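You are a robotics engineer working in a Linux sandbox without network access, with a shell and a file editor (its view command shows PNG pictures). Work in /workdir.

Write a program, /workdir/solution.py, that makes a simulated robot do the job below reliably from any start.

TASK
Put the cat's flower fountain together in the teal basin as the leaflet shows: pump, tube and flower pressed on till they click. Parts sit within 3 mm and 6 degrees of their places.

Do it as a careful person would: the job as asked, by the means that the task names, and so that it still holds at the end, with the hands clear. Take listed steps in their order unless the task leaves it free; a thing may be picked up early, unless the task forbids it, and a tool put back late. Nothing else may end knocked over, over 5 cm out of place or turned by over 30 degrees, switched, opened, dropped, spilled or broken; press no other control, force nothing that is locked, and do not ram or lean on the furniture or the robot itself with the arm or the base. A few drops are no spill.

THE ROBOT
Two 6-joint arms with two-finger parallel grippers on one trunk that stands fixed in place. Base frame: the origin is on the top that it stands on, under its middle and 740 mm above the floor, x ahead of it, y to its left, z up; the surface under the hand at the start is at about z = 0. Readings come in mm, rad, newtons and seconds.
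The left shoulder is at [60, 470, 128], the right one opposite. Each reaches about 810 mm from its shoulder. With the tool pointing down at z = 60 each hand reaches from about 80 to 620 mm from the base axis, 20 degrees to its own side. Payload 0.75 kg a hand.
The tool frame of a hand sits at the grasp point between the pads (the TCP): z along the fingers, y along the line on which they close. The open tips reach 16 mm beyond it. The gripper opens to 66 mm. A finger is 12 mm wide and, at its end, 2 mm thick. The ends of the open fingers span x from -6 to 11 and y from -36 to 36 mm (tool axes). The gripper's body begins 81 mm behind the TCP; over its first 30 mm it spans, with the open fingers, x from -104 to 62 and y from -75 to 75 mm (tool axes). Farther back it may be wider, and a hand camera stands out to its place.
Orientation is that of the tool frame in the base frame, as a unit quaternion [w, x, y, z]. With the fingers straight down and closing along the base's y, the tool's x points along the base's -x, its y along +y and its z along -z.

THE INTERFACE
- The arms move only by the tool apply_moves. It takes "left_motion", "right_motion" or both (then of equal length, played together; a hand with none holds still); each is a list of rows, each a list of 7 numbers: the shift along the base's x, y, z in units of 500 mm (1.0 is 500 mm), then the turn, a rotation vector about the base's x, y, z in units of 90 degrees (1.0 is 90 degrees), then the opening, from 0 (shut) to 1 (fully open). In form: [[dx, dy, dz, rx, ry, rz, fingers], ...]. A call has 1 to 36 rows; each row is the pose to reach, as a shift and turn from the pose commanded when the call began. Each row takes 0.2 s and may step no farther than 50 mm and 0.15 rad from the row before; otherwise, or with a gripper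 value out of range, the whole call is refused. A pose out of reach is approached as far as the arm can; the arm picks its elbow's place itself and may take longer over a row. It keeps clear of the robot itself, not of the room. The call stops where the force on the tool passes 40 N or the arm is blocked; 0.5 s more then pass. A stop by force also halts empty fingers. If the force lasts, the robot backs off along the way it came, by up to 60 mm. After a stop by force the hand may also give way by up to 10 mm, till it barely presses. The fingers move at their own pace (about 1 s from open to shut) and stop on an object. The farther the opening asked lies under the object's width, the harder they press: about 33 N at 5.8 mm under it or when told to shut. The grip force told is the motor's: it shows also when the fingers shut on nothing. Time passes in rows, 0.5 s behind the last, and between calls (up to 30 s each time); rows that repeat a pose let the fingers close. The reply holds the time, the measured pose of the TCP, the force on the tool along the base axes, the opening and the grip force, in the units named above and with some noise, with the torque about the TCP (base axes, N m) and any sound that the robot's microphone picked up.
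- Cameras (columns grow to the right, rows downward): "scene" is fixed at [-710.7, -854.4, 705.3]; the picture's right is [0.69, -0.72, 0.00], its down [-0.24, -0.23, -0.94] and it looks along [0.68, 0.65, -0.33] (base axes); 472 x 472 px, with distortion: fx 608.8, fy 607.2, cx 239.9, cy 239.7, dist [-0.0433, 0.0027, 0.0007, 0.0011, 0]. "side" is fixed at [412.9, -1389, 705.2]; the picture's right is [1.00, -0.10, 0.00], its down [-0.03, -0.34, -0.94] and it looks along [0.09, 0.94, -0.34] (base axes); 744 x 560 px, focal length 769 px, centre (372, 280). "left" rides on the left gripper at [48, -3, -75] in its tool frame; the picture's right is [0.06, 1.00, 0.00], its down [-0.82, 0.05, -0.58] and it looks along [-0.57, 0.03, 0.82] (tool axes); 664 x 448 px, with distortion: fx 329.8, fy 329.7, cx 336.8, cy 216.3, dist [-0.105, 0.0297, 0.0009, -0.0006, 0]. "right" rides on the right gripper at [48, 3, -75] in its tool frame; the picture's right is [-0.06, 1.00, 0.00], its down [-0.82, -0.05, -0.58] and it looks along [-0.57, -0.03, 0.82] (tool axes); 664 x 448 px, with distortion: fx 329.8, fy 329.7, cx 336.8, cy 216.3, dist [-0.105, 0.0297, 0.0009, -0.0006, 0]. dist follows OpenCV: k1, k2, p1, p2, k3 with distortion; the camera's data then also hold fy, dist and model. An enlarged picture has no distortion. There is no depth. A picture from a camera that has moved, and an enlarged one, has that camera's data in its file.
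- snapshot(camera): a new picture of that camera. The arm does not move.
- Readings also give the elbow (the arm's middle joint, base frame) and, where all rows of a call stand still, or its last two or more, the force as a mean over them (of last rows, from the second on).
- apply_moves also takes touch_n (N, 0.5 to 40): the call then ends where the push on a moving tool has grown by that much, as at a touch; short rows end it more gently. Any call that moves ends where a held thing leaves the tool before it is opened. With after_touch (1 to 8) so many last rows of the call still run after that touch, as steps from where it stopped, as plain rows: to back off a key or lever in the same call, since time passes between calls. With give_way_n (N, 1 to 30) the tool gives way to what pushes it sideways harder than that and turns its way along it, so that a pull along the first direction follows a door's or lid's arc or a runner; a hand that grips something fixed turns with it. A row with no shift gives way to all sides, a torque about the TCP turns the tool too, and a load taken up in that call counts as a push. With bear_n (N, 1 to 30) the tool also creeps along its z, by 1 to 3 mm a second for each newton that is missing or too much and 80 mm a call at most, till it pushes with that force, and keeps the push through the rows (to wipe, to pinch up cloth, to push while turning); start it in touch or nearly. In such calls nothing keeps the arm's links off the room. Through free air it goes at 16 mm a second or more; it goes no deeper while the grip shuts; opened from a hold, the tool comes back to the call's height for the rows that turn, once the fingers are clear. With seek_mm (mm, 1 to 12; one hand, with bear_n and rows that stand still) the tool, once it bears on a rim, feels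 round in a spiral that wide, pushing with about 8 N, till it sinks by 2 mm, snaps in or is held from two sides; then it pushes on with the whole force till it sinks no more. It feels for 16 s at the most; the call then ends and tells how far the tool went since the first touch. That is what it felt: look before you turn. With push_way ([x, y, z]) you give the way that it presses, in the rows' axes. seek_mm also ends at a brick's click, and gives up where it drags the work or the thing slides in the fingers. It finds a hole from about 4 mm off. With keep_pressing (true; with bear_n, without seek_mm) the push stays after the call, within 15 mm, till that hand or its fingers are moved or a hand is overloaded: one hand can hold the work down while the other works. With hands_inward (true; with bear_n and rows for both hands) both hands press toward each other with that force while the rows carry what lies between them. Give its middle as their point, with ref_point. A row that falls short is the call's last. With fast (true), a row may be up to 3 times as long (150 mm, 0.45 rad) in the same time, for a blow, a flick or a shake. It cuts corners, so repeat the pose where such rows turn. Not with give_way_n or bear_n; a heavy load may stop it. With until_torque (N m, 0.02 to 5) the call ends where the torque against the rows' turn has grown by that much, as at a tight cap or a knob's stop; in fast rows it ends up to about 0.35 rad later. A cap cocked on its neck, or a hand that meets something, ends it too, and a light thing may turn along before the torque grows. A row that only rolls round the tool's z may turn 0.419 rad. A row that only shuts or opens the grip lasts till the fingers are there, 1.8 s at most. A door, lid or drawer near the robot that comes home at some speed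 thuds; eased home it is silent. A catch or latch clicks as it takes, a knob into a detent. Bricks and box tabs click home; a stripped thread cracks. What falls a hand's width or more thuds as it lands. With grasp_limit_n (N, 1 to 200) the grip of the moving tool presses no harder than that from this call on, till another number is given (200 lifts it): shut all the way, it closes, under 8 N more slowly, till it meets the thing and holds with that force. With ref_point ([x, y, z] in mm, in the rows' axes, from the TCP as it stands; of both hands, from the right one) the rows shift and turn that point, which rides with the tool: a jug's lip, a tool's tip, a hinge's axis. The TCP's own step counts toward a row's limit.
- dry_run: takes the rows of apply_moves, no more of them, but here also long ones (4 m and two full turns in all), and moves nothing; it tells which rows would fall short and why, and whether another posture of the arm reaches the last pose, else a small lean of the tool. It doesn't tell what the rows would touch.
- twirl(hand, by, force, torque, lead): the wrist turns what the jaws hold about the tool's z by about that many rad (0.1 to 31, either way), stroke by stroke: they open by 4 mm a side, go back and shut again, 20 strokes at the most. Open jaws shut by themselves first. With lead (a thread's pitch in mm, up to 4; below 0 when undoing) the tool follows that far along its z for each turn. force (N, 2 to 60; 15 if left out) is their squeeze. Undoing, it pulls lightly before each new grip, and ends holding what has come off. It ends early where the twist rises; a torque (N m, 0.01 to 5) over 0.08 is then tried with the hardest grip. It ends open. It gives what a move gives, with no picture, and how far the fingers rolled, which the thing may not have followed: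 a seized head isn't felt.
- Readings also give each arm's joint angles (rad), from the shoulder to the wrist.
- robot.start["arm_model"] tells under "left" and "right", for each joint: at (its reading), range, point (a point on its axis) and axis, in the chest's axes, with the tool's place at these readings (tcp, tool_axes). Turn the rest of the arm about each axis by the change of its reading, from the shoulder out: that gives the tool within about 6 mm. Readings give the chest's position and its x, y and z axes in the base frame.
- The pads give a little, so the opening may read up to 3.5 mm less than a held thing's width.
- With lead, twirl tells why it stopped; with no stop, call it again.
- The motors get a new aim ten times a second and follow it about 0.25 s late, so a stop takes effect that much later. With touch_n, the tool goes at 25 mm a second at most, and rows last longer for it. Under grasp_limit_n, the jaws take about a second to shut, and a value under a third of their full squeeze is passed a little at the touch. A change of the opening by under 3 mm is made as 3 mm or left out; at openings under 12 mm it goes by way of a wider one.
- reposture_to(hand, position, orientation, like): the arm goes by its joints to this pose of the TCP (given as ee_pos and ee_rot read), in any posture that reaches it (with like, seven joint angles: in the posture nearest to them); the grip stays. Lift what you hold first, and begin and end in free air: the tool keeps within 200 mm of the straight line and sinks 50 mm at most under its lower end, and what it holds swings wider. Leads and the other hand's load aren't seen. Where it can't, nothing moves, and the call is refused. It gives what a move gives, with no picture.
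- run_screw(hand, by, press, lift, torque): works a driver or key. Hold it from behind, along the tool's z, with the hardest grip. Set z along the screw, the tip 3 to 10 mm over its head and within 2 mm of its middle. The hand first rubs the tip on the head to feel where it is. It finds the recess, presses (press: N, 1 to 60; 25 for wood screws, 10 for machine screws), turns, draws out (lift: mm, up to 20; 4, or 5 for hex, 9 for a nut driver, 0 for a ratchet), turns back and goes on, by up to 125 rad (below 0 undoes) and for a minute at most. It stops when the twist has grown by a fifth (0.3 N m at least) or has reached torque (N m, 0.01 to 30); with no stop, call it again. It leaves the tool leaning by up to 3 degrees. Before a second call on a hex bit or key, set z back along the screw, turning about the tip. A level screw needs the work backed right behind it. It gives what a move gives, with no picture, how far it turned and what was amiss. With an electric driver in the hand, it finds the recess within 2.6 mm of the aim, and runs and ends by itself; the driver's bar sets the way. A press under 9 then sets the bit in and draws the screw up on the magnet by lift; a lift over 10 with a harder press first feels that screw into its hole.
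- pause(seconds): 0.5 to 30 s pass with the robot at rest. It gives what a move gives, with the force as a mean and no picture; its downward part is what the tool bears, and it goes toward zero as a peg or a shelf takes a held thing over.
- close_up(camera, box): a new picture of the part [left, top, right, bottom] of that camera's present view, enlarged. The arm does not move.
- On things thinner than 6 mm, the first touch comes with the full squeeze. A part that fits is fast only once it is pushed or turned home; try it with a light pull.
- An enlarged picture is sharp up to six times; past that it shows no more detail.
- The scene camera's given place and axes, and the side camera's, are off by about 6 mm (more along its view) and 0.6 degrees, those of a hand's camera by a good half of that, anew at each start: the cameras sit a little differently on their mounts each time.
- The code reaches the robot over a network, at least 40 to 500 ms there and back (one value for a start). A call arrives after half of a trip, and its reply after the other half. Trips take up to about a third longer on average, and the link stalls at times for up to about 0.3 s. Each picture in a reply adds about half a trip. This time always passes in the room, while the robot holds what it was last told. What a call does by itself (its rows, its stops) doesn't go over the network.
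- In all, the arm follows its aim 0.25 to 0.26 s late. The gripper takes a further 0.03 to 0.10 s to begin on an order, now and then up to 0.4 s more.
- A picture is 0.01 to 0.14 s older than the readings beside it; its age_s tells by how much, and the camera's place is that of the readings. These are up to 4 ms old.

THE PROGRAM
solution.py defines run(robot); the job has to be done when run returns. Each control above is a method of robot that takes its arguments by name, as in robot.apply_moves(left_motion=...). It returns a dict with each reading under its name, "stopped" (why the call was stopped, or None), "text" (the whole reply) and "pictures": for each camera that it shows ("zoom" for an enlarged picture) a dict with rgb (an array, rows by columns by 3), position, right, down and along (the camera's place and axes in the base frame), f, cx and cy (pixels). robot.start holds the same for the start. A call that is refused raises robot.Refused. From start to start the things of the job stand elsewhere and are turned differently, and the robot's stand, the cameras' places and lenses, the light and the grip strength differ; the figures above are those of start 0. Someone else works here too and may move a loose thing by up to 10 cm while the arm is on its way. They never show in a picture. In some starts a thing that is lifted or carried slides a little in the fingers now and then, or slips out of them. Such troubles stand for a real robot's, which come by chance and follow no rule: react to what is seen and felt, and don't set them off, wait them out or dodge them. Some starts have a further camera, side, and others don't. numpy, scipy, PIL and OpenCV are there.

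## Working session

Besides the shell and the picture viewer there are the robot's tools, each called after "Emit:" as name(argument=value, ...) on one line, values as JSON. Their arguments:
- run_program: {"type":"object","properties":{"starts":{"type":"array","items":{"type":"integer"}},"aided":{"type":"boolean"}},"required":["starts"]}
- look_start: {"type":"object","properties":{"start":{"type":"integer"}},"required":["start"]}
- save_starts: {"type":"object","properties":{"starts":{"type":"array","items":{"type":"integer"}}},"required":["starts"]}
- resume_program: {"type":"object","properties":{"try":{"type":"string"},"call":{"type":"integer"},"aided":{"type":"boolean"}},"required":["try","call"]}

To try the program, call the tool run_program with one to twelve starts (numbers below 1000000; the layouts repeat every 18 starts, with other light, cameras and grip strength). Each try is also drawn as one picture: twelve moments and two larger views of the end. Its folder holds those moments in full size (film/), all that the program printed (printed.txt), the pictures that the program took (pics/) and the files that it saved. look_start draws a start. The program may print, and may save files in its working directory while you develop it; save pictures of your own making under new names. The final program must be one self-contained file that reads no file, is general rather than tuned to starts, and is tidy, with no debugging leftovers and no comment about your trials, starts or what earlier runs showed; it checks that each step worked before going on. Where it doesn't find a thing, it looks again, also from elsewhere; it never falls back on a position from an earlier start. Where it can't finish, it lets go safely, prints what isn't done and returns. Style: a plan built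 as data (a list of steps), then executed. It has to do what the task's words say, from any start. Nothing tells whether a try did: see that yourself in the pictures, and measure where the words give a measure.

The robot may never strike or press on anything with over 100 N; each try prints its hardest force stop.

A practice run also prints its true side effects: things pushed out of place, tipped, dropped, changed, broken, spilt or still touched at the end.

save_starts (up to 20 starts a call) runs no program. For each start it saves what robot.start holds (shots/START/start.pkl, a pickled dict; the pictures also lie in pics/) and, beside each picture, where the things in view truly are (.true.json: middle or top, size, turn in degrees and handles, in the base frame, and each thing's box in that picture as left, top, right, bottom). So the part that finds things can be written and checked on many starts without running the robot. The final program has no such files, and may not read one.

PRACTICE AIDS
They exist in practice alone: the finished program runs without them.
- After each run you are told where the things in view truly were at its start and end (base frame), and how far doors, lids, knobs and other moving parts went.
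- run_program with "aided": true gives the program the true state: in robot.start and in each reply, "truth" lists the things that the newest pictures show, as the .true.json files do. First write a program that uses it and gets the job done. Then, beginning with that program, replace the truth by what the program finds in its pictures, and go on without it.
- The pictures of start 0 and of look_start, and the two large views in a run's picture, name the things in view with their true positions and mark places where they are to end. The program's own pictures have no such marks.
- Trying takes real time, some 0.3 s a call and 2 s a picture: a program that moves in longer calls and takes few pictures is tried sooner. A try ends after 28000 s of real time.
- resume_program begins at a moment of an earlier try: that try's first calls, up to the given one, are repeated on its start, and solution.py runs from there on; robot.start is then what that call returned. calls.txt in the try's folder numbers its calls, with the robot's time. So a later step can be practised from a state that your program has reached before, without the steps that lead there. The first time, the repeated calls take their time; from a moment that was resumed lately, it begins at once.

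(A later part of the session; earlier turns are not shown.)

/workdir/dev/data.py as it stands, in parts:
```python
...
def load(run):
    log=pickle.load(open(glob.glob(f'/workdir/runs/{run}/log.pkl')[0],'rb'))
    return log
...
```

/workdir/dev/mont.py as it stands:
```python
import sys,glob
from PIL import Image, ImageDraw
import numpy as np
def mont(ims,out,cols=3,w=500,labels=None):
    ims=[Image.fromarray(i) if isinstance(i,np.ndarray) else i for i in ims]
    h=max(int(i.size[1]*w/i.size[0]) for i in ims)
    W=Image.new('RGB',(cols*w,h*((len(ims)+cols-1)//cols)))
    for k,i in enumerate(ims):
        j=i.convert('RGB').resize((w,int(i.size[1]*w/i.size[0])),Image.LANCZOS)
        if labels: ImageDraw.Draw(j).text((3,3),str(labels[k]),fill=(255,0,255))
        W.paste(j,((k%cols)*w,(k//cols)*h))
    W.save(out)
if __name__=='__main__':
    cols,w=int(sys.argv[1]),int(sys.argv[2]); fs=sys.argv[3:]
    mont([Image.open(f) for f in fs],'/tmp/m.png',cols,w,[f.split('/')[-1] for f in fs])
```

```bash
cd /workdir/dev; sed -n 331,620p p5_job.py; cat debug.py; cat d3.py
```

```text
    def pick(self, step, sighting):
        """Close the fingers of the nearer hand on the part."""
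        arm = self.arm = self.nearest(sighting.pose.p)
        self.forget(sighting)
        self.park(self.other(arm))
        first, yaw = self.approach(arm, step, sighting.pose)

        def look_again(slack):
            seen = self.sight(arm, step, arm.look(), part, slack)
            if seen is None or apart(seen.p, first.p) > 7:
                raise Trouble(f"the {step.kind} is no longer where it was")
            return seen, arm.tool.p - self.grasp(arm, step, seen, yaw).p

        part = first
        for attempt in range(6):
            arm.settle(self.grasp(arm, step, part, yaw).shifted(Z * 25), within=1.5, tries=2)
            part, miss = look_again(4)
            say("above", miss @ turn(Z * yaw))  #D
            if np.linalg.norm(miss[:2]) > 2.2:
                continue
            check(arm.shift(-Z * miss[2], stride=6, touch_n=10))
            part, miss = look_again(2)
            say("down", miss @ turn(Z * yaw))  #D
            if (np.abs(miss @ turn(Z * yaw)) < np.array([2.5, 3.0, 2.0]) + 0.2 * attempt).all():
                break
        else:
            raise Trouble(f"the hand could not be lined up with the {step.kind}")
        if not SHAPES[step.kind].repeat:   # a round part's axes are set by the hand's
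            part = Pose(part.p, swing(Z, part.axis) @ turn(Z * yaw))
        held = arm.tool.inv() * part
        self.forget(Sighting(1, step.kind, part))
        arm.grip(step.hold[1] - step.squeeze)
        say("gripped", arm.width, arm.reading("finger_force"))  #D
        self.load = Load(held.shifted(-Y * held.at(Z * step.hold[0])[1]), part.p, arm.tool.R)
        self.link.clicked = False
        if not self.gripping(step):
            raise Trouble(f"the {step.kind} was not gripped")

    def gripping(self, step):
        """Whether the fingers stand as they do with the part between them."""
        return -(6 if step.kind == "collar" else 3.5) < self.arm.width - step.hold[1] < 2

    # ------------------------------------------------------------ seating a part

    def measure(self, eye, shape, guess, slack, zoom=False):
        """Fit a part near the guess and the basin beside it, in one picture. Returns the part's pose."""
        view = eye.look()
        if zoom:
            view = eye.zoom(view, (shape, guess), (SHAPES["basin"], self.basin[eye]))
        view.blockers = self.standing(eye)
        near = refine(view, shape, guess, np.array([0.6, 0.6, 0.6, 0.7, 0.7, 1]), spread=0.7)
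        wide = locate(view, shape, guess, np.array([*np.clip([slack, slack, slack], 2.5, (12, 12, 6)), 3, 3, 3]))
        fit = wide if wide.score > near.score + 0.04 or wide.seen > 500 else near
        dbg("part", view, [(shape, fit.pose)], fit, guess, "near %.2f wide %.2f" % (near.score, wide.score))  #D
        if fit.score < 0.45:
            raise Trouble("the part is not seen where it should be")
        view.blockers = [(shape, fit.pose)]
        part = view.tool.inv() * fit.pose
        if not self.fit_stack(eye, view, self.basin[eye], slack):
            raise Trouble("the basin is no longer where it was")
        return view.tool * part

    def gauge(self, step, slack):
        """Look at the held part and its seat. Returns the tool's pose that has the part seated."""
        arm, held = self.arm, self.load.held
        shape = SHAPES[step.kind]
        if not self.gripping(step):
            raise Trouble(f"the {step.kind} slipped out")
        if step.kind == "collar":
            shape = Squashed(shape, min(arm.width / step.hold[1], 1))
        if step.watched:
            eye = self.other(arm)
            guess = self.basin[eye] * self.basin[arm].inv() * arm.tool * held
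            part = self.measure(eye, shape, guess, slack, zoom=True)
            held = Pose(held.at(Z * step.hold[0]), arm.tool.R.T @ part.R) * Pose(-Z * step.hold[0], np.eye(3))
            self.basin[arm] = self.basin[eye].shifted((arm.tool * held).p - part.p)
        else:
            part = self.measure(arm, shape, arm.tool * held, slack)
            held = arm.tool.inv() * part
        self.load = self.load._replace(held=held)
        axes = upright(arm.tool * held).R @ held.R.T
        return Pose((self.basin[arm] * self.seat(step)).p - axes @ held.p, axes)

    def carry(self, step):
        """Lift the part and take it over its seat."""
        arm, held = self.arm, self.load.held
        axes = facing(*self.placing_axes(arm, step))
        axes = swing(axes @ held.axis, Z) @ axes
        if step.kind == "dish":   # its rings go where the hands can get at them
            off = half_turn(heading(axes @ held.R[:, 0]) - np.pi / 2)
            axes = turn(Z * (np.clip(off, -0.25, 0.25) - off)) @ axes
        top = max([SHAPES[one.kind].height for one in self.sightings] + [Stack(self.built).height])
        over = (self.basin[arm] * self.seat(step)).p + Z * (top + 20 - self.seat(step).p[2])
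        goal = Pose(over - axes @ held.p, axes)
        mischief(self, step, goal)  #D
        self.travel(arm, goal, goal.p[2])

    def insert(self, step):
        """Line the held part up over its seat and lower it in."""
        def lower(height):
            check(arm.shift(Z * (goal.p[2] + height - arm.aim.p[2]), stride=4))
            report(arm, goal, "lower %d" % height)  #D
            return arm.tool.p[2] - goal.p[2]

        arm = self.arm
        arm.settle(self.gauge(step, 10).shifted(Z * (step.entry + 15)), tries=1)
        goal = self.gauge(step, 3)
        for nudge in NUDGES:
            nudge = arm.plane(goal.p) @ (*nudge, 0)
            for attempt in range(8):
                arm.settle(goal.shifted(nudge + Z * (step.entry + 5)), within=0.6, tries=3)
                goal = self.gauge(step, 2)
                say("over", (arm.tool.p - goal.p - Z * step.entry) @ arm.plane(goal.p), "tilt %.1f" % tilt(arm.tool * self.load.held), rel_truth(step.kind))  #D
                if apart(arm.tool.p, goal.p + nudge) < 0.7 + 0.15 * attempt and tilt(arm.tool * self.load.held) < 1.7:
                    break
            else:
                raise Trouble(f"the {step.kind} could not be lined up with its place")
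            self.link.clicked = False
            height = lower(max(step.entry - 9, -2))
            if height < step.entry - 1.5:
                if step.entry > 9:
                    height = lower(0 if step.push else -2)
                if height < (6 if step.push else 3):
                    return
            say("STUCK", height)  #D
            check(arm.shift(Z * (step.entry + 30 - height), stride=6))
            goal = self.gauge(step, 4)
        raise Trouble(f"the {step.kind} would not go in")

    def release(self, step):
        self.load = None
        self.arm.grip(min(step.hold[1] + 14, WIDEST))
        check(self.arm.shift(Z * 60, stride=10))

    def push_home(self, arm, step):
        """Press on the part's top with the fingertips."""
        height, opening = step.push
        axes = facing(*self.placing_axes(arm, step))
        arm.grip(opening)
        for _ in range(4):
            seat = self.basin[arm] * self.seat(step)
            goal = Pose(self.measure(arm, SHAPES[step.kind], seat, 3).at(Z * height) - axes @ (TIP + X), axes)
            if np.linalg.norm(arm.tool.p - goal.p - 6 * Z) < 2 and apart(arm.tool.p, goal.p) < 1:
                break
            arm.settle(goal.shifted(6 * Z), within=0.6)
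        check(arm.shift(Z * (goal.p[2] - 2 - arm.aim.p[2]), stride=3))
        report(arm, goal, "on top")  #D
        arm.press(32)
        check(arm.shift(Z * 60, stride=10))
        arm.grip(WIDEST)

    def inspect(self, eye, step, guess):
        """Look at the part in its place. Returns its pose in the basin's axes, or None if it is not there."""
        shape = SHAPES[step.kind]
        view = eye.look()
        if step.watched:
            view = eye.zoom(view, (SHAPES["basin"], self.basin[eye]), (shape, self.basin[eye] * guess))
        built, self.built = self.built, self.built + [(step.kind, guess)]
        found = self.fit_stack(eye, view, self.basin[eye], 4)
        self.built = built
        if not found:
            return None
        guess = self.basin[eye] * guess
        close = view if step.watched else eye.zoom(view, (shape, guess))
        close.blockers = self.standing(eye)
        near = refine(close, shape, guess, np.array([1, 1, 0.6, 0.7, 0.7, 2]), spread=1)
        wide = locate(close, shape, guess, np.array([3, 3, 3, 3, 3, 3]))
        fit = wide if wide.score > near.score + 0.04 else near
        dbg("inspect", close, [(shape, fit.pose)], fit, guess, "near %.2f wide %.2f" % (near.score, wide.score))  #D
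        say("colour %.2f" % colour_share(view, step.kind, fit.pose.p[None])[0])  #D
        return self.basin[eye].inv() * fit.pose if fit.score > 0.5 else None

    def finish(self, arm, step, part):
        """Press the part home if it has still to click, and count it as built if it sits in its place."""
        seat = self.seat(step)
        for _ in range(3):
            say("CONFIRM", step.kind, part and (part.p - seat.p, "tilt %.1f" % tilt(part)), rel_truth(step.kind))  #D
            if part and step.push and not self.link.clicked and apart(part.p, seat.p) < 2.5 and tilt(part) < 8:
                self.push_home(arm, step)
                part = self.inspect(arm, step, Pose(seat.p, upright(part).R))
            else: break  #D
        if part is None:
            raise Trouble(f"the {step.kind} is not in its place")
        if not (step.push and self.link.clicked):
            if np.linalg.norm(part.p - seat.p) > (2.5 if step.push else 3) or tilt(part) > 4.5:
                self.note(Sighting(1, step.kind, self.basin[arm] * part))
                raise Trouble(f"the {step.kind} does not sit in its place")
            if step.push:
                print(f"The {step.kind} sits in its place under the full push, but no click was heard.")
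        self.built.append((step.kind, Pose(seat.p, upright(part).R)))
        if step.kind == "dish":
            self.built += [("ring", self.seat(later)) for later in PLAN if later.onto == "dish"]
        self.loose.remove(step.kind)
        self.link.clicked = False

    # ------------------------------------------------------------ whole steps

    def do(self, step):
        """Find the step's part, take it, seat it and see that it sits."""
        if not self.basin:
            self.explore()
        for arm in (self.arm, self.other(self.arm)):
            if len(self.sighted(step.kind)) < self.loose.count(step.kind):
                part = self.search_basin(arm, step)
                if part:
                    return self.finish(arm, step, part)
        if not self.search(lambda: self.sighted(step.kind)):
            raise Missing(f"the {step.kind} was not found")
        self.pick(step, self.sighted(step.kind)[0])
        arm = self.arm
        eye = self.other(arm) if step.watched else arm
        if step.watched:
            self.watch(eye)
        self.carry(step)
        self.insert(step)
        if step.push and not self.link.clicked:
            arm.press(28)
        guess = Pose(self.seat(step).p, upright(self.basin[arm].inv() * arm.tool * self.load.held).R)
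        self.release(step)
        return self.finish(arm, step, self.inspect(eye, step, guess))

    def put_back(self, step):
        """Stand the held part where it was taken from."""
        arm, (held, foot, axes) = self.arm, self.load
        axes = swing(axes @ held.axis, Z) @ axes
        goal = Pose(foot - axes @ held.p, axes)
        self.travel(arm, goal.shifted(Z * 80), CRUISE + 20)
        soft = step.kind == "collar"   # the fingers stand the same with it and without it
        if soft and colour_share(arm.look(), step.kind, (arm.tool * held).p[None])[0] < 0.25:
            return
        arm.settle(goal.shifted(Z * 28), within=2, tries=2)
        arm.shift(-Z * 30, stride=4, touch_n=10)

    def recover(self, step):
        """Put back what is held, unless it is fast in its seat, and lift the hands."""
        if self.load:
            if not self.link.clicked and (self.gripping(step) or self.arm.width > self.arm.opening + 3):
                self.put_back(step)
            self.release(step)
        for arm in self.arms:
            if arm.tool.p[2] < CRUISE - 20:
                arm.grip(max(arm.opening, min(arm.width + 12, WIDEST)))
                check(arm.shift(Z * (CRUISE + 15 - arm.tool.p[2]), stride=15))

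    def withdraw(self, step):
        """Leave the hands empty and clear of the work."""
        self.recover(step)
        for arm in self.arms:
            self.park(arm)


def persist(robot, job, action, step):
    """Try the action, and after a trouble recover and try again. Returns whether it got done."""
    failures = 0
    while failures < ATTEMPTS:
        try:
            if failures:
                job.recover(step)
            action(step)
            return True
        except (Trouble, robot.Refused) as trouble:
            print(f"At the {step.kind}: {trouble}")
            say("TROUBLE", step.kind, trouble, rel_truth(step.kind))  #D
            if isinstance(trouble, Missing) and DEV_SHORT: return False  #D
            failures += ATTEMPTS / 2 if isinstance(trouble, Missing) else 1
    return False


def run(robot):
    robot = watch(robot)  #D
    try:  #D
        assemble(robot)  #D
    finally:  #D
        robot.save()  #D
def assemble(robot):  #D
    job = Job(robot)
    for step in PLAN:
        if not persist(robot, job, job.do, step):
            break
    persist(robot, job, job.withdraw, step)
    print("Not done: " + ", ".join(job.loose) if job.loose else "The fountain is put together.")


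# ---- dev only
import pickle, time, os
np.set_printoptions(suppress=True, linewidth=200, precision=1, floatmode="fixed")
_G = {"n": 0, "robot": None}


class Logged:
    def __init__(self, robot):
        self.robot, self.start, self.log, self.Refused = robot, robot.start, [], robot.Refused
        self.log.append(("start", {}, robot.start))
        self.truth = robot.start.get("truth")

    def __getattr__(self, name):
        def call(**kw):
            reply = getattr(self.robot, name)(**kw)
            self.log.append((name, kw, reply))
            if reply.get("truth"): self.truth = reply["truth"]
            for k in reply:
                if "sound" in k or "heard" in k: say("SOUND", k, reply[k])
            if reply.get("stopped"): say("STOPPED", reply["stopped"])
            return reply
        return call

    def save(self):
        pickle.dump(self.log, open("log.pkl", "wb"))


def watch(robot):
    _G["robot"] = Logged(robot)
    return _G["robot"]


def say(*a):
    with open("log.txt", "a") as f:
        print("%3d" % (len(_G["robot"].log) - 1), *a, file=f)


def rel_truth(kind):
    T = _G["robot"].truth
    if not T: return ""
    b = [t for t in T if "basin" in t["name"]]
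    return [(np.subtract(t["centre"], b[0]["centre"] if b else 0).tolist(), t["foot_top_z"], t.get("tilt")) for t in T if kind in t["name"] and "leaflet" not in t["name"] and "board" not in t["name"]]


def dbg(tag, view, items, fit, guess, extra=""):
    _G["n"] += 1
    say("  [%d] %s score %.2f seen %.0f moved %s turned %s" % (_G["n"], tag, fit.score, fit.seen, fit.pose.p - guess.p, np.degrees(rotvec(fit.pose.R @ guess.R.T))), extra)
    im = np.ascontiguousarray(view.rgb).copy()
    for shape, pose in items:
        for u, v in view.outline(shape, pose, gap=7)[1]:
            cv2.circle(im, (int(u * 8), int(v * 8)), 6, (255, 0, 0), -1, cv2.LINE_AA, 3)
    cv2.imwrite("d%03d_%s.jpg" % (_G["n"], tag.replace(" ", "_")), im[:, :, ::-1], [cv2.IMWRITE_JPEG_QUALITY, 88])


def report(arm, goal, tag):
    say(tag, (arm.tool.p - goal.p) @ arm.plane(goal.p), "tilt", np.degrees(rotvec(arm.tool.R @ goal.R.T)) @ arm.plane(goal.p), "F", arm.reading("contact_force") @ arm.plane(goal.p), "w", arm.width)


DEV_SHORT = True
MISCHIEF = {}   # layout's basin (x, y) -> {kind: action}


def mischief(job, step, goal):
    """Dev only: rehearse a trouble on the way to the basin."""
    T = _G["robot"].start.get("truth") or []
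    b = [t["centre"] for t in T if "basin" in t["name"]]
    todo = next((v for k, v in MISCHIEF.items() if b and np.hypot(b[0][0] - k[0], b[0][1] - k[1]) < 1.5), {})
    what = todo.pop(step.kind, None)
    if what is None: return
    arm = job.arm
    say("MISCHIEF", step.kind, what)
    if isinstance(what, tuple):   # the basin is believed to be elsewhere
        for a in job.arms: job.basin[a] = job.basin[a].shifted(np.array([*what, 0.0]))
        raise_ = goal.shifted(np.array([*what, 0.0]))
        goal.p[:] = raise_.p
        return
    hold = arm.opening
    if what < 0:   # during the lift, at that share of the height
        arm.shift(Z * (goal.p[2] + 15 - arm.tool.p[2]) * -what, stride=15)
    else:
        arm.shift(Z * (goal.p[2] + 15 - arm.tool.p[2]), stride=15)
        path = between(arm.aim, arm.raw(goal), 30)
        n = max(int(round(what * len(path))), 1)
        arm.play(path[:n])
        if what >= 1: arm.settle(job.gauge(step, 10).shifted(Z * (step.entry + 15)), tries=1)
    arm.grip(min(step.hold[1] + 5, WIDEST))
    arm.grip(hold)
    arm.look()
    raise Trouble("rehearsed drop")
from data import *
NAMES={'basin':'basin','pump':'fountain pump','collar':'collar','tube':'tube','dish':'dish','pod':'pod','disc':'disc','flower':'spout'}
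def feats(view):
    red, green, blue = cv2.GaussianBlur(view.tone, (0, 0), 1.0).transpose(2, 0, 1) / 100
    light = (red + green + blue) / 3
    return np.dstack([green - red, blue - green, light - np.median(light[view.covered == 0])])
class L:
    def __init__(s,start): s.start=start; s.readings=dict(start)
say=lambda *a:None
import vt; vt.say=say
out=[]
seen=set()
for run in sorted(glob.glob('/workdir/runs/01[5678]_*')+glob.glob('/workdir/runs/02*')):
    st=run.split('start')[1]
    if st in seen: continue
    seen.add(st)
    log=pickle.load(open(run+'/log.pkl','rb')); link=L(log[0][2]); arms={h:Arm(link,h) for h in('left','right')}
    T={}
    for n,kw,r in log[:30]:
        for t in r.get('truth') or []:
            for k,v in NAMES.items():
                if v in t['name'] and 'board' not in t['name'] and abs(t['foot_top_z'][0]-8)<2: T.setdefault((k,round(t['centre'][0]/30) if k=='pod' else 0),np.array([*t['centre'][:2],8.]))
    k=0
    for n,kw,r in log[1:]:
        if n=='apply_moves': link.readings=r
        if n!='snapshot': continue
        k+=1
        if k>6: break
        a=arms[kw['camera']]; pic=r['pictures'][a.side]; v=a.view(pic)
        b=Pose(T['basin',0],np.eye(3))
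        f=locate(v,SHAPES['basin'],b,np.array([12,12,8,3,3,.1]))
        f=refine(v,SHAPES['basin'],f.pose,np.array([20,20,12,4,4,.1]))
        if f.score<0.45: continue
        fp=a.level(v,f.pose); d=fp.p-b.p
        F=feats(v); rec=dict(run=run[14:],side=a.side,k=k,parts=[],floor=fp.p[2],basin=fp.p,pic=pic,camera=tuple(v.camera),covered=np.packbits(v.covered),tool=tuple(v.tool))
        for (kind,_),p in T.items():
            sh=SHAPES[kind]
            g=locate(v,sh.plain,Pose(p+d,np.eye(3)),np.array([6,6,3,1,1,.1]))
            ins=len(v.outline(sh.plain,g.pose)[0])/max(len(v.outline(sh.plain,g.pose,anywhere=True)[0]),1)
            if g.score<0.5 or ins<0.55: continue
            px=v.project(np.vstack([g.pose.p+circle(r_,z)[::5] for r_,z in COLOURS[kind][0]])); s=v.shows(px)
            if s.sum()>3: rec['parts'].append((kind,g.pose.p,g.score,ins,np.median(v.read(F,px)[s],axis=0)))
        rec['median']=np.median(F[v.covered==0],axis=0)
        out.append(rec)
    print(run,len(out),flush=True)
    del log
pickle.dump(out,open('/workdir/dev/colours.pkl','wb'))
```

```bash
cd /workdir/dev; cat > d4.py <<'E'
import pickle, numpy as np
np.set_printoptions(suppress=True, linewidth=220, precision=2, floatmode="fixed")
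R=pickle.load(open('colours.pkl','rb'))
from collections import defaultdict
K=defaultdict(list)
for r in R:
    for kind,foot,score,ins,c in r['parts']:
        K[kind].append(np.r_[c,r['median'][:2]])
for k,v in K.items():
    v=np.array(v)
    print(k,len(v),'raw mean',v[:,:3].mean(0),'sd',v[:,:3].std(0),'min',v[:,:3].min(0),'max',v[:,:3].max(0))
    w=v[:,:2]-v[:,3:5]
    print('     minus median',w.mean(0),w.std(0),w.min(0),w.max(0))
# per start & side: dish / disc / pod / pump colours
S=defaultdict(lambda:defaultdict(list))
for r in R:
    for kind,foot,score,ins,c in r['parts']:
        S[r['run'],r['side']][kind].append(c)
    S[r['run'],r['side']]['med'].append(r['median'])
for k,v in S.items():
    print(k,' '.join('%s %s'%(kk,np.median(v[kk],axis=0)) for kk in ('dish','disc','basin','med') if kk in v))
E
python3 d4.py
```

```text
basin 136 raw mean [ 0.31 -0.05  0.07] sd [0.08 0.03 0.13] min [ 0.13 -0.16 -0.23] max [0.51 0.03 0.39]
     minus median [0.35 0.07] [0.07 0.02] [0.20 0.01] [0.50 0.11]
collar 81 raw mean [ 0.47  0.39 -0.28] sd [0.11 0.11 0.17] min [ 0.15  0.06 -0.67] max [0.66 0.57 0.08]
     minus median [0.51 0.51] [0.10 0.11] [0.24 0.25] [0.60 0.63]
dish 124 raw mean [-0.01 -0.04  0.30] sd [0.03 0.03 0.10] min [-0.07 -0.14  0.09] max [0.12 0.03 0.52]
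     minus median [0.03 0.08] [0.01 0.02] [0.00 0.05] [0.06 0.14]
pod 156 raw mean [-0.02 -0.01 -0.65] sd [0.03 0.04 0.13] min [-0.08 -0.11 -0.89] max [ 0.12  0.10 -0.27]
     minus median [0.02 0.10] [0.02 0.03] [-0.05  0.03] [0.05 0.15]
pump 70 raw mean [-0.01 -0.02 -0.63] sd [0.03 0.04 0.15] min [-0.08 -0.11 -0.94] max [ 0.12  0.07 -0.35]
     minus median [0.03 0.09] [0.01 0.02] [0.00 0.03] [0.07 0.14]
tube 43 raw mean [ 0.29 -0.76 -0.80] sd [0.04 0.12 0.27] min [ 0.22 -0.93 -1.67] max [ 0.43 -0.38 -0.43]
     minus median [ 0.33 -0.64] [0.02 0.11] [ 0.28 -0.77] [ 0.39 -0.28]
disc 111 raw mean [-0.02 -0.05  0.06] sd [0.03 0.04 0.15] min [-0.09 -0.18 -0.37] max [0.12 0.04 0.37]
     minus median [0.02 0.08] [0.01 0.03] [-0.01 -0.03] [0.05 0.14]
flower 44 raw mean [-0.06 -0.62  0.15] sd [0.04 0.14 0.06] min [-0.13 -0.87  0.04] max [ 0.06 -0.21  0.32]
     minus median [-0.02 -0.50] [0.03 0.13] [-0.07 -0.71] [ 0.07 -0.09]
('015_start0', 'left') dish [-0.01 -0.03  0.30] disc [-0.02 -0.05 -0.11] basin [ 0.27 -0.03  0.09] med [-0.04 -0.09  0.00]
('015_start0', 'right') dish [-0.01 -0.01  0.24] disc [-0.01 -0.00  0.10] basin [ 0.28 -0.01 -0.01] med [-0.03 -0.08  0.00]
('015_start1', 'left') dish [-0.02 -0.03  0.33] disc [ 0.00 -0.07 -0.06] basin [ 0.26 -0.03  0.19] med [-0.04 -0.11  0.00]
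('015_start1', 'right') dish [-0.03 -0.08  0.11] disc [-0.01 -0.06  0.06] basin [ 0.15 -0.04  0.37] med [-0.04 -0.14  0.00]
('015_start2', 'left') dish [-0.02 -0.05  0.48] disc [-0.02 -0.04  0.20] basin [ 0.35 -0.07  0.08] med [-0.06 -0.15  0.00]
('015_start2', 'right') dish [-0.06 -0.08  0.19] disc [-0.04 -0.04  0.18] basin [ 0.23 -0.05  0.32] med [-0.08 -0.15  0.00]
('015_start4', 'left') dish [-0.01 -0.01  0.43] disc [ 0.00 -0.02  0.03] basin [ 0.37 -0.02  0.02] med [-0.03 -0.09  0.00]
('015_start4', 'right') dish [ 0.01 -0.04  0.26] disc [ 0.02 -0.01  0.09] basin [ 0.42 -0.03 -0.11] med [-0.01 -0.10  0.00]
('016_start100', 'left') dish [ 0.02 -0.03  0.41] disc [0.02 0.00 0.31] basin [ 0.37 -0.04  0.12] med [-0.01 -0.14  0.00]
('016_start100', 'right') dish [-0.01 -0.07  0.21] disc [-0.01 -0.06  0.11] basin [ 0.38 -0.06 -0.07] med [-0.03 -0.15  0.00]
('016_start101', 'left') dish [-0.02 -0.04  0.39] disc [-0.05 -0.09 -0.31] basin [ 0.32 -0.05  0.02] med [-0.05 -0.12  0.00]
('016_start101', 'right') dish [-0.02 -0.05  0.24] disc [-0.03 -0.03  0.05] basin [ 0.30 -0.04  0.07] med [-0.05 -0.12  0.00]
('016_start102', 'left') dish [-0.00 -0.00  0.21] disc [-0.01 -0.02  0.11] basin [ 0.31 -0.02 -0.01] med [-0.01 -0.08  0.00]
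('016_start102', 'right') dish [-0.01 -0.02  0.27] disc [-0.01 -0.01  0.00] basin [ 0.32 -0.03 -0.03] med [-0.03 -0.08  0.00]
('016_start103', 'left') dish [-0.04 -0.05  0.32] disc [-0.09 -0.09 -0.23] basin [ 0.24 -0.06  0.12] med [-0.09 -0.12  0.00]
('016_start103', 'right') dish [-0.03 -0.03  0.21] basin [ 0.33 -0.03 -0.09] med [-0.06 -0.10  0.00]
('017_start104', 'left') dish [-0.00 -0.02  0.28] disc [-0.01 -0.05  0.03] basin [ 0.31 -0.02  0.04] med [-0.03 -0.09  0.00]
('017_start104', 'right') dish [-0.05 -0.04  0.20] disc [-0.04 -0.02  0.06] basin [ 0.23 -0.03  0.05] med [-0.06 -0.09  0.00]
('017_start105', 'left') dish [-0.01 -0.03  0.34] disc [-0.03 -0.11 -0.20] basin [ 0.30 -0.10  0.07] med [-0.04 -0.15  0.00]
('017_start105', 'right') dish [-0.02 -0.08  0.22] disc [-0.02 -0.07  0.07] basin [ 0.29 -0.09  0.04] med [-0.04 -0.15  0.00]
('018_start106', 'left') dish [0.02 0.02 0.42] basin [0.30 0.03 0.22] med [-0.01 -0.03  0.00]
('018_start106', 'right') dish [ 0.03 -0.00  0.28] disc [0.04 0.03 0.27] basin [0.34 0.02 0.26] med [ 0.00 -0.06  0.00]
('018_start107', 'left') dish [-0.02 -0.02  0.33] disc [-0.05 -0.07  0.13] basin [ 0.25 -0.06  0.08] med [-0.05 -0.12  0.00]
('018_start107', 'right') dish [-0.04 -0.08  0.19] disc [-0.02 -0.05  0.16] basin [ 0.17 -0.05  0.22] med [-0.05 -0.13  0.00]
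('018_start108', 'left') dish [-0.01 -0.04  0.39] disc [-0.01 -0.04  0.05] basin [ 0.29 -0.04  0.24] med [-0.04 -0.13  0.00]
('018_start108', 'right') dish [-0.01 -0.01  0.33] disc [-0.00 -0.01  0.11] basin [ 0.28 -0.01  0.05] med [-0.03 -0.09  0.00]
('018_start109', 'left') dish [-0.02 -0.04  0.41] disc [-0.01 -0.03  0.09] basin [ 0.35 -0.03  0.22] med [-0.04 -0.10  0.00]
('018_start109', 'right') dish [-0.06 -0.06  0.27] disc [-0.05 -0.03  0.17] basin [ 0.19 -0.04  0.39] med [-0.09 -0.13 -0.00]
('018_start110', 'left') dish [ 0.00 -0.00  0.19] disc [ 0.01 -0.09 -0.31] basin [ 0.34 -0.05  0.07] med [-0.00 -0.09  0.00]
('018_start110', 'right') dish [ 0.01 -0.06  0.12] disc [ 0.01 -0.03  0.14] med [-0.01 -0.12  0.00]
('018_start111', 'left') dish [-0.05 -0.07  0.42] disc [-0.06 -0.10 -0.17] basin [ 0.38 -0.08  0.09] med [-0.08 -0.17  0.00]
('018_start111', 'right') dish [ 0.01 -0.02  0.39] disc [-0.02 -0.03  0.05] basin [ 0.35 -0.02  0.08] med [-0.03 -0.11 -0.00]
('018_start112', 'left') dish [-0.02 -0.03  0.44] disc [-0.02 -0.03  0.19] basin [ 0.34 -0.03 -0.03] med [-0.05 -0.11  0.00]
('018_start112', 'right') dish [-0.02 -0.04  0.26] disc [-0.01 -0.02  0.01] basin [ 0.34 -0.02 -0.07] med [-0.05 -0.11  0.00]
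('018_start113', 'left') dish [-0.01 -0.06  0.44] disc [-0.02 -0.06  0.37] basin [ 0.37 -0.09  0.02] med [-0.05 -0.17  0.00]
('018_start113', 'right') dish [-0.02 -0.08  0.24] disc [-0.02 -0.06  0.06] basin [ 0.34 -0.07  0.01] med [-0.07 -0.16  0.00]
('018_start114', 'left') dish [-0.01 -0.03  0.36] disc [-0.02 -0.03  0.02] basin [ 0.26 -0.03  0.17] med [-0.05 -0.10  0.00]
('018_start114', 'right') dish [-0.01 -0.05  0.17] disc [-0.01 -0.02  0.14] basin [ 0.19 -0.02  0.29] med [-0.03 -0.10  0.00]
('018_start115', 'left') dish [-0.01 -0.02  0.41] disc [-0.03 -0.04 -0.01] basin [ 0.35 -0.04 -0.02] med [-0.05 -0.09  0.00]
('018_start115', 'right') dish [-0.03 -0.06  0.25] disc [-0.02 -0.04  0.14] basin [ 0.19 -0.05  0.18] med [-0.05 -0.13  0.00]
('020_start116', 'left') dish [-0.01 -0.04  0.32] disc [-0.03 -0.07  0.09] basin [ 0.31 -0.05  0.15] med [-0.03 -0.11  0.00]
('020_start116', 'right') dish [-0.01 -0.04  0.33] disc [-0.02 -0.06  0.02] basin [ 0.33 -0.05  0.01] med [-0.03 -0.12  0.00]
('020_start117', 'left') dish [-0.01 -0.05  0.32] disc [-0.02 -0.07  0.27] basin [ 0.33 -0.09 -0.02] med [-0.04 -0.16  0.00]
('020_start117', 'right') dish [ 0.06 -0.03  0.27] disc [ 0.09 -0.01 -0.04] basin [ 0.33 -0.02  0.09] med [ 0.04 -0.10  0.00]
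('020_start118', 'left') dish [-0.04 -0.05  0.40] disc [-0.06 -0.06  0.02] basin [ 0.33 -0.06  0.11] med [-0.08 -0.15  0.00]
('020_start118', 'right') dish [-0.06 -0.08  0.20] disc [-0.06 -0.06 -0.03] basin [ 0.29 -0.07  0.10] med [-0.08 -0.15  0.00]
('020_start119', 'left') dish [ 0.03 -0.03  0.42] disc [ 0.02 -0.08  0.07] basin [ 0.39 -0.06  0.03] med [-0.00 -0.13  0.00]
('020_start119', 'right') dish [-0.01 -0.09  0.14] disc [-0.00 -0.07  0.09] basin [ 0.35 -0.08 -0.03] med [-0.03 -0.16  0.00]
('020_start120', 'left') dish [-0.03 -0.04  0.37] disc [-0.03 -0.05  0.15] basin [ 0.34 -0.06  0.01] med [-0.06 -0.13  0.00]
('020_start120', 'right') dish [-0.02 -0.03  0.29] disc [-0.02 -0.03  0.06] basin [ 0.34 -0.04 -0.01] med [-0.05 -0.11  0.00]
('020_start121', 'left') dish [0.02 0.01 0.32] disc [ 0.01 -0.02 -0.37] basin [0.35 0.00 0.09] med [-0.01 -0.06  0.00]
('020_start121', 'right') dish [-0.05 -0.05  0.20] basin [ 0.25 -0.04  0.06] med [-0.07 -0.11  0.00]
('020_start122', 'left') dish [-0.05 -0.08  0.35] disc [-0.06 -0.08  0.25] basin [ 0.22 -0.11  0.12] med [-0.08 -0.18  0.00]
('020_start122', 'right') dish [-0.03 -0.09  0.21] disc [-0.03 -0.08  0.11] basin [ 0.28 -0.09 -0.01] med [-0.05 -0.16  0.00]
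('020_start123', 'left') dish [-0.04 -0.08  0.43] disc [-0.08 -0.18 -0.29] basin [ 0.32 -0.13  0.08] med [-0.08 -0.21  0.00]
('020_start123', 'right') dish [-0.06 -0.13  0.21] disc [-0.07 -0.13  0.11] basin [ 0.25 -0.13  0.08] med [-0.09 -0.22  0.00]
('020_start124', 'left') dish [-0.00 -0.04  0.34] basin [ 0.25 -0.04  0.14] med [-0.03 -0.11  0.00]
('020_start124', 'right') dish [-0.01 -0.06  0.16] disc [-0.01 -0.04  0.13] basin [ 0.16 -0.04  0.27] med [-0.03 -0.14  0.00]
('020_start125', 'left') dish [0.12 0.03 0.45] disc [0.12 0.04 0.24] basin [0.51 0.03 0.14] med [ 0.09 -0.05  0.00]
('020_start125', 'right') dish [ 0.00 -0.06  0.22] disc [ 0.01 -0.02  0.18] basin [ 0.27 -0.03  0.39] med [-0.02 -0.12  0.00]
('020_start126', 'left') dish [-0.02 -0.03  0.33] disc [-0.02 -0.04 -0.04] basin [ 0.26 -0.03  0.09] med [-0.04 -0.09  0.00]
('020_start126', 'right') dish [-0.01 -0.03  0.21] disc [-0.02 -0.02  0.12] basin [ 0.27 -0.03 -0.03] med [-0.04 -0.09  0.00]
```

```bash
cd /workdir/dev; cat data.py vt.py; ls ../runs | head -80; ls ../shots | head -30; du -sh ../runs
```

```text
from vt import *
import time
class FakeRobot:
    def __init__(s,start): s.start=start
def load(run):
    log=pickle.load(open(glob.glob(f'/workdir/runs/{run}/log.pkl')[0],'rb'))
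    return log
def views(run,calib=True):
    log=load(run); st=log[0][2]; rd=dict(st); arms={h:Arm(FakeRobot(st),h,rd) for h in('left','right')}
    for h,a in arms.items():
        f=locate(View(st['pictures'][h],a.listed_mount),Fingers(a.width),Pose(np.zeros(3),np.eye(3)),np.array([3,2.5,3.5,.2,.2,.2]))
        a.mount=f.pose.inv()*a.listed_mount; a.mscore=f.score; a.moff=f.pose.p
    for n,kw,r in log[1:]:
        if n in('snapshot','close_up'):
            a=arms.get(kw['camera'])
            if a: yield a,a.view(list(r['pictures'].values())[0]),r
        else: rd.update(r)
def unspec(s):
    if isinstance(s,str): return SHAPES[s]
    if s[0]=='stack': return Stack([(k,Pose(*p)) for k,p in s[1]])
    if s[0]=='squashed': return Squashed(SHAPES[s[1]],s[2])
class Case:
    def __init__(s,c,run):
        s.__dict__.update(c); s.run=run; s.guess=Pose(*c['guess']); s.pose=Pose(*c['pose']); s.spec=c['shape']; s.shape=unspec(c['shape'])
    def view(s):
        v=View(s.pic,Pose(*s.camera)); v.tool=Pose(*s.tool)
        v.covered=np.unpackbits(s.covered)[:v.covered.size].reshape(v.covered.shape)
        v.blockers=[(unspec(k),Pose(*p)) for k,p in s.blockers]
        return v
def cases(run): return [Case(c,run) for c in pickle.load(open(f'/workdir/runs/{run}/cases.pkl','rb'))]
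import sys,pickle,json,glob
sys.path.insert(0,'/workdir/dev')
import numpy as np
np.set_printoptions(suppress=True,linewidth=200,precision=2)
for f in sorted(glob.glob('/workdir/dev/p[0-9]_*.py')): exec(compile(open(f).read(),f,'exec'))
from mont import mont
def draw(view,items,k=1,crop=None):
    im=cv2.resize(view.rgb,None,fx=k,fy=k,interpolation=cv2.INTER_CUBIC)
    allp=[]
    for n,(shape,pose) in enumerate(items):
        own,px,nr=view.outline(shape,pose,gap=6)
        allp.append(px)
        for u,v in px: cv2.circle(im,(int(((u+.5)*k-.5)*8),int(((v+.5)*k-.5)*8)),6,[(255,0,0),(255,0,255),(0,255,0)][n%3],-1,cv2.LINE_AA,3)
    if crop is not None and len(np.vstack(allp)):
        a=np.vstack(allp); lo=np.maximum(a.min(0)-crop,0)*k; hi=(a.max(0)+crop)*k
        im=im[int(lo[1]):int(hi[1]),int(lo[0]):int(hi[0])]
    return im
def truth(s):
    th={}
    for f in sorted(glob.glob(f'/workdir/shots/{s}/pics/*.true.json')):
        for t in json.load(open(f))['things']: th[(t['name'],tuple(t['centre']))]=t
    return list(th.values())
SHORT={'fountain basin':'basin','foam collar':'collar','filter dish':'dish','charcoal pod':'pod','drinking disc':'disc','fountain pump':'pump','riser tube':'tube','flower spout':'flower'}
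def tposes(things):
    return [(SHORT[t['name']],Pose(np.array([t['centre'][0],t['centre'][1],t['foot_top_z'][0]],float),turn(Z*np.radians(t['yaw'])))) for t in things if t['name'] in SHORT]
002_start0
003_start0
004_start8
005_start0
006_start1
006_start12
006_start16
006_start2
006_start3
006_start4
006_start5
006_start6
006_start7
006_start9
007_start4
008_start4
009_start3
010_start3
011_start3
012_start3
013_start3
014_start3
015_start0
015_start1
015_start2
015_start4
016_start100
016_start101
016_start102
016_start103
017_start0
017_start100
017_start104
017_start105
018_start106
018_start107
018_start108
018_start109
018_start110
018_start111
018_start112
018_start113
018_start114
018_start115
019_start106
019_start107
019_start108
019_start109
019_start110
019_start111
019_start112
019_start114
020_start108
020_start116
020_start117
020_start118
020_start119
020_start120
020_start121
020_start122
020_start123
020_start124
020_start125
020_start126
0
1
10
11
12
13
14
15
16
17
2
3
4
5
6
7
8
9
7.8G	../runs
```

```bash
cd /workdir; ls runs/020_start125 | head -30; ls runs/020_start125/pics | head; python3 dev/mont.py 3 500 runs/020_start125/pics/000_left.png runs/020_start125/pics/000_right.png runs/020_start123/pics/000_left.png runs/020_start123/pics/000_right.png start0/pics/000_left.png start0/pics/000_right.png
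```

```text
calls.txt
d001_stack.jpg
d002_stack.jpg
d003_spot_pump.jpg
d004_spot_collar.jpg
d005_spot_pod.jpg
d006_spot_pump.jpg
d007_stack.jpg
d008_spot_tube.jpg
d009_stack.jpg
d010_spot_pump.jpg
d011_spot_pod.jpg
d012_stack.jpg
d013_spot_flower.jpg
d014_spot_pump.jpg
d015_spot_pod.jpg
d016_spot_pump.jpg
d017_spot_pod.jpg
d018_spot_disc.jpg
d019_stack.jpg
d020_see_pump.jpg
d021_see_pump.jpg
d022_see_pump.jpg
d023_part.jpg
d024_stack.jpg
d025_part.jpg
d026_stack.jpg
d027_part.jpg
d028_stack.jpg
d029_stack.jpg
000_left.json
000_left.png
000_right.json
000_right.png
000_scene.json
000_scene.png
000_side.json
000_side.png
006_left.json
006_left.png
```

View /tmp/m.png

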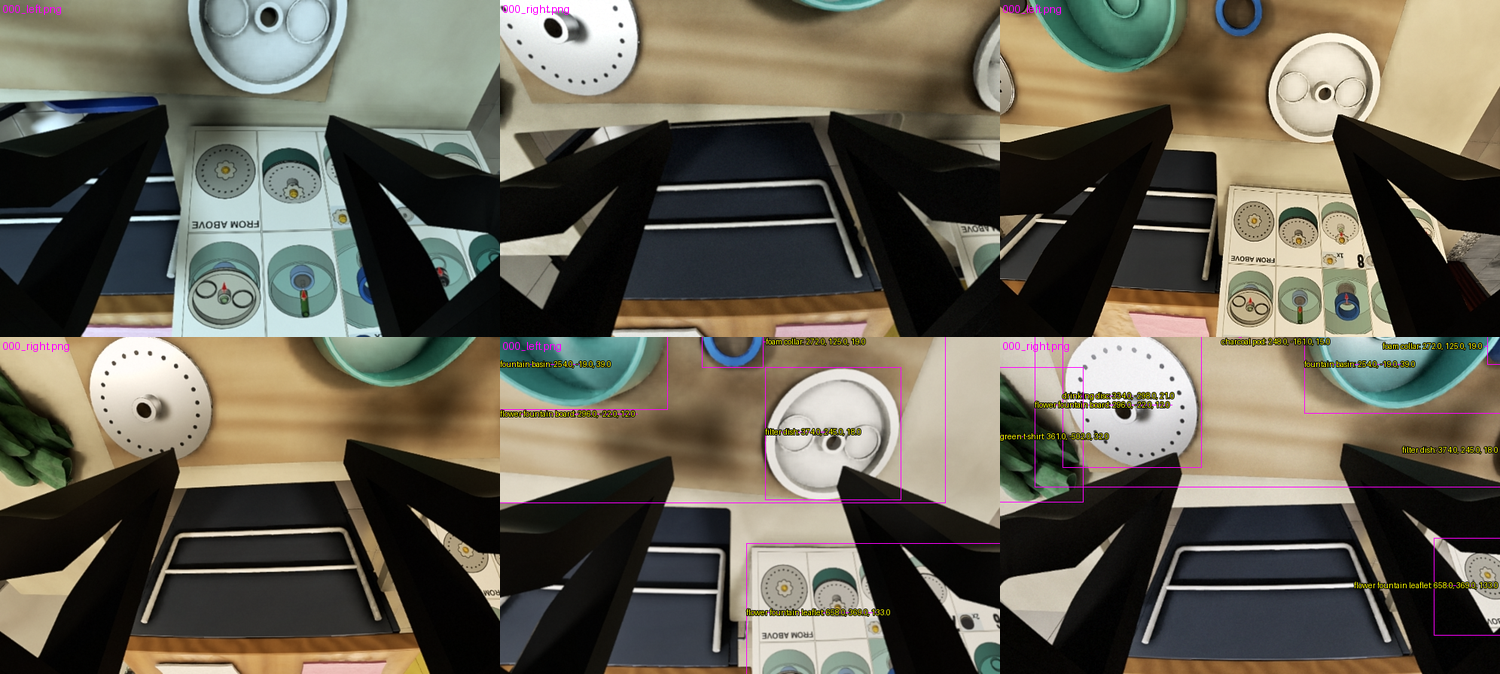

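```bash
cd /workdir/dev; df -h /workdir | tail -1; cat > d5.py <<'E'
import pickle, numpy as np, cv2, glob
from collections import defaultdict
np.set_printoptions(suppress=True, linewidth=220, precision=3, floatmode="fixed")
R=pickle.load(open('colours.pkl','rb'))
S=defaultdict(list)
for r in R:
    for kind,foot,score,ins,c in r['parts']:
        if kind=='dish': S[r['run'],r['side']].append(c)
rows=[]
for (run,side),c in S.items():
    im=cv2.imread(f'/workdir/runs/{run}/pics/000_{side}.png')[:,:,::-1].astype(float)
    t=np.log(cv2.GaussianBlur(im,(0,0),1.5)+25).reshape(-1,3)
    l=t.mean(1); ch=np.c_[t[:,1]-t[:,0],t[:,2]-t[:,1]]
    med=np.median(ch,axis=0)
    br=np.median(ch[(l>np.percentile(l,90))],axis=0)
    dk=np.median(ch[(l<np.percentile(l,8))],axis=0)
    rows.append(np.r_[np.median(c,axis=0)[:2],med,br,dk,np.exp(np.median(l))-25,np.exp(np.percentile(l,99))-25])
rows=np.array(rows)
print(rows.mean(0),rows.std(0))
for i,n in ((2,'median'),(4,'bright'),(6,'dark')):
    d=rows[:,:2]-rows[:,i:i+2]; print(n,d.mean(0),d.std(0),d.min(0),d.max(0))
print(rows[:,8].min(),rows[:,8].max(),rows[:,9].min(),rows[:,9].max())
E
python3 d5.py
```

```text
/dev/vda        252G  9.5G   72G  12% /
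[ -0.014  -0.042  -0.033  -0.085  -0.015  -0.044  -0.018  -0.027  85.296 238.273] [ 0.028  0.030  0.026  0.030  0.028  0.034  0.015  0.014 26.095 17.336]
median [0.020 0.043] [0.012 0.026] [-0.005 -0.016] [0.054 0.109]
bright [0.002 0.002] [0.012 0.030] [-0.031 -0.069] [0.029 0.061]
dark [ 0.005 -0.015] [0.023 0.031] [-0.049 -0.104] [0.096 0.080]
48.74812519565826 176.8024974788286 183.066428573484 254.8662620782536
```

```bash
cd /workdir/dev; cat > d6.py <<'E'
import pickle, numpy as np
from collections import defaultdict
np.set_printoptions(suppress=True, linewidth=220, precision=3, floatmode="fixed")
R=pickle.load(open('colours.pkl','rb'))
S=defaultdict(list); M=defaultdict(dict)
for r in R:
    M[r['run'],r['side']][(r['k']-1)%3]=r['median'][:2]
    for kind,foot,score,ins,c in r['parts']:
        S[kind].append((r['run'],r['side'],c))
for k in (0,1,2,None):
  print('ref',k, np.mean([m[k] if k is not None else np.median(list(m.values()),axis=0) for m in M.values() if k is None or k in m],axis=0))
  for kind,v in S.items():
    d=np.array([np.r_[c[:2]-(M[a,b][k] if k is not None else np.median(list(M[a,b].values()),axis=0)),c[2]] for a,b,c in v if k is None or k in M[a,b]])
    print('  ',kind,len(d),d.mean(0),d.std(0),d.min(0),d.max(0))
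E
python3 d6.py
```

```text
ref 0 [-0.041 -0.118]
   basin 136 [0.348 0.071 0.074] [0.073 0.016 0.128] [ 0.195  0.036 -0.227] [0.495 0.114 0.387]
   collar 81 [ 0.507  0.509 -0.282] [0.100 0.111 0.166] [ 0.249  0.238 -0.675] [0.599 0.640 0.075]
   dish 124 [0.027 0.076 0.301] [0.010 0.019 0.097] [0.001 0.048 0.088] [0.065 0.146 0.521]
   pod 156 [ 0.021  0.102 -0.653] [0.019 0.024 0.127] [-0.032  0.026 -0.887] [ 0.054  0.139 -0.274]
   pump 70 [ 0.027  0.093 -0.626] [0.012 0.019 0.153] [ 0.003  0.048 -0.945] [ 0.060  0.146 -0.347]
   tube 43 [ 0.330 -0.645 -0.801] [0.025 0.108 0.266] [ 0.273 -0.767 -1.674] [ 0.393 -0.289 -0.428]
   disc 111 [0.025 0.074 0.055] [0.010 0.022 0.154] [ 0.000  0.008 -0.369] [0.045 0.147 0.373]
   flower 44 [-0.017 -0.506  0.154] [0.033 0.136 0.058] [-0.067 -0.721  0.041] [ 0.055 -0.094  0.321]
ref 1 [-0.040 -0.119]
   basin 136 [0.348 0.072 0.074] [0.074 0.016 0.128] [ 0.186  0.035 -0.227] [0.503 0.111 0.387]
   collar 81 [ 0.506  0.508 -0.282] [0.100 0.111 0.166] [ 0.240  0.240 -0.675] [0.597 0.632 0.075]
   dish 124 [0.027 0.077 0.301] [0.010 0.018 0.097] [0.000 0.048 0.088] [0.063 0.139 0.521]
   pod 156 [ 0.022  0.104 -0.653] [0.020 0.025 0.127] [-0.055  0.027 -0.887] [ 0.054  0.146 -0.274]
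   pump 70 [ 0.026  0.094 -0.626] [0.013 0.019 0.153] [ 0.003  0.054 -0.945] [ 0.067  0.138 -0.347]
   tube 43 [ 0.328 -0.646 -0.801] [0.025 0.110 0.266] [ 0.265 -0.777 -1.674] [ 0.390 -0.277 -0.428]
   disc 111 [0.024 0.074 0.055] [0.012 0.024 0.154] [-0.007  0.003 -0.369] [0.052 0.140 0.373]
   flower 44 [-0.016 -0.503  0.154] [0.033 0.134 0.058] [-0.067 -0.712  0.041] [ 0.068 -0.094  0.321]
ref 2 [-0.040 -0.123]
   basin 136 [0.348 0.076 0.074] [0.074 0.018 0.128] [ 0.181  0.010 -0.227] [0.501 0.112 0.387]
   collar 81 [ 0.507  0.512 -0.282] [0.100 0.111 0.166] [ 0.241  0.246 -0.675] [0.598 0.631 0.075]
   dish 124 [0.027 0.081 0.301] [0.010 0.018 0.097] [0.000 0.049 0.088] [0.064 0.145 0.521]
   pod 156 [ 0.020  0.108 -0.653] [0.021 0.027 0.127] [-0.055  0.032 -0.887] [ 0.054  0.150 -0.274]
   pump 70 [ 0.027  0.098 -0.626] [0.014 0.021 0.153] [ 0.001  0.029 -0.945] [ 0.066  0.137 -0.347]
   tube 43 [ 0.330 -0.642 -0.801] [0.024 0.112 0.266] [ 0.279 -0.767 -1.674] [ 0.392 -0.271 -0.428]
   disc 111 [0.023 0.078 0.055] [0.011 0.028 0.154] [-0.005 -0.028 -0.369] [0.050 0.143 0.373]
   flower 44 [-0.018 -0.498  0.154] [0.032 0.133 0.058] [-0.069 -0.705  0.041] [ 0.066 -0.086  0.321]
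ref None [-0.040 -0.119]
   basin 136 [0.348 0.073 0.074] [0.074 0.016 0.128] [ 0.186  0.036 -0.227] [0.501 0.112 0.387]
   collar 81 [ 0.506  0.510 -0.282] [0.100 0.111 0.166] [ 0.241  0.240 -0.675] [0.598 0.632 0.075]
   dish 124 [0.027 0.078 0.301] [0.010 0.018 0.097] [0.000 0.048 0.088] [0.064 0.145 0.521]
   pod 156 [ 0.021  0.104 -0.653] [0.020 0.025 0.127] [-0.055  0.032 -0.887] [ 0.054  0.146 -0.274]
   pump 70 [ 0.026  0.095 -0.626] [0.013 0.018 0.153] [ 0.003  0.054 -0.945] [ 0.066  0.138 -0.347]
   tube 43 [ 0.329 -0.644 -0.801] [0.024 0.110 0.266] [ 0.273 -0.767 -1.674] [ 0.392 -0.277 -0.428]
   disc 111 [0.024 0.075 0.055] [0.011 0.024 0.154] [-0.005  0.003 -0.369] [0.050 0.143 0.373]
   flower 44 [-0.017 -0.503  0.154] [0.033 0.135 0.058] [-0.067 -0.712  0.041] [ 0.066 -0.094  0.321]
```

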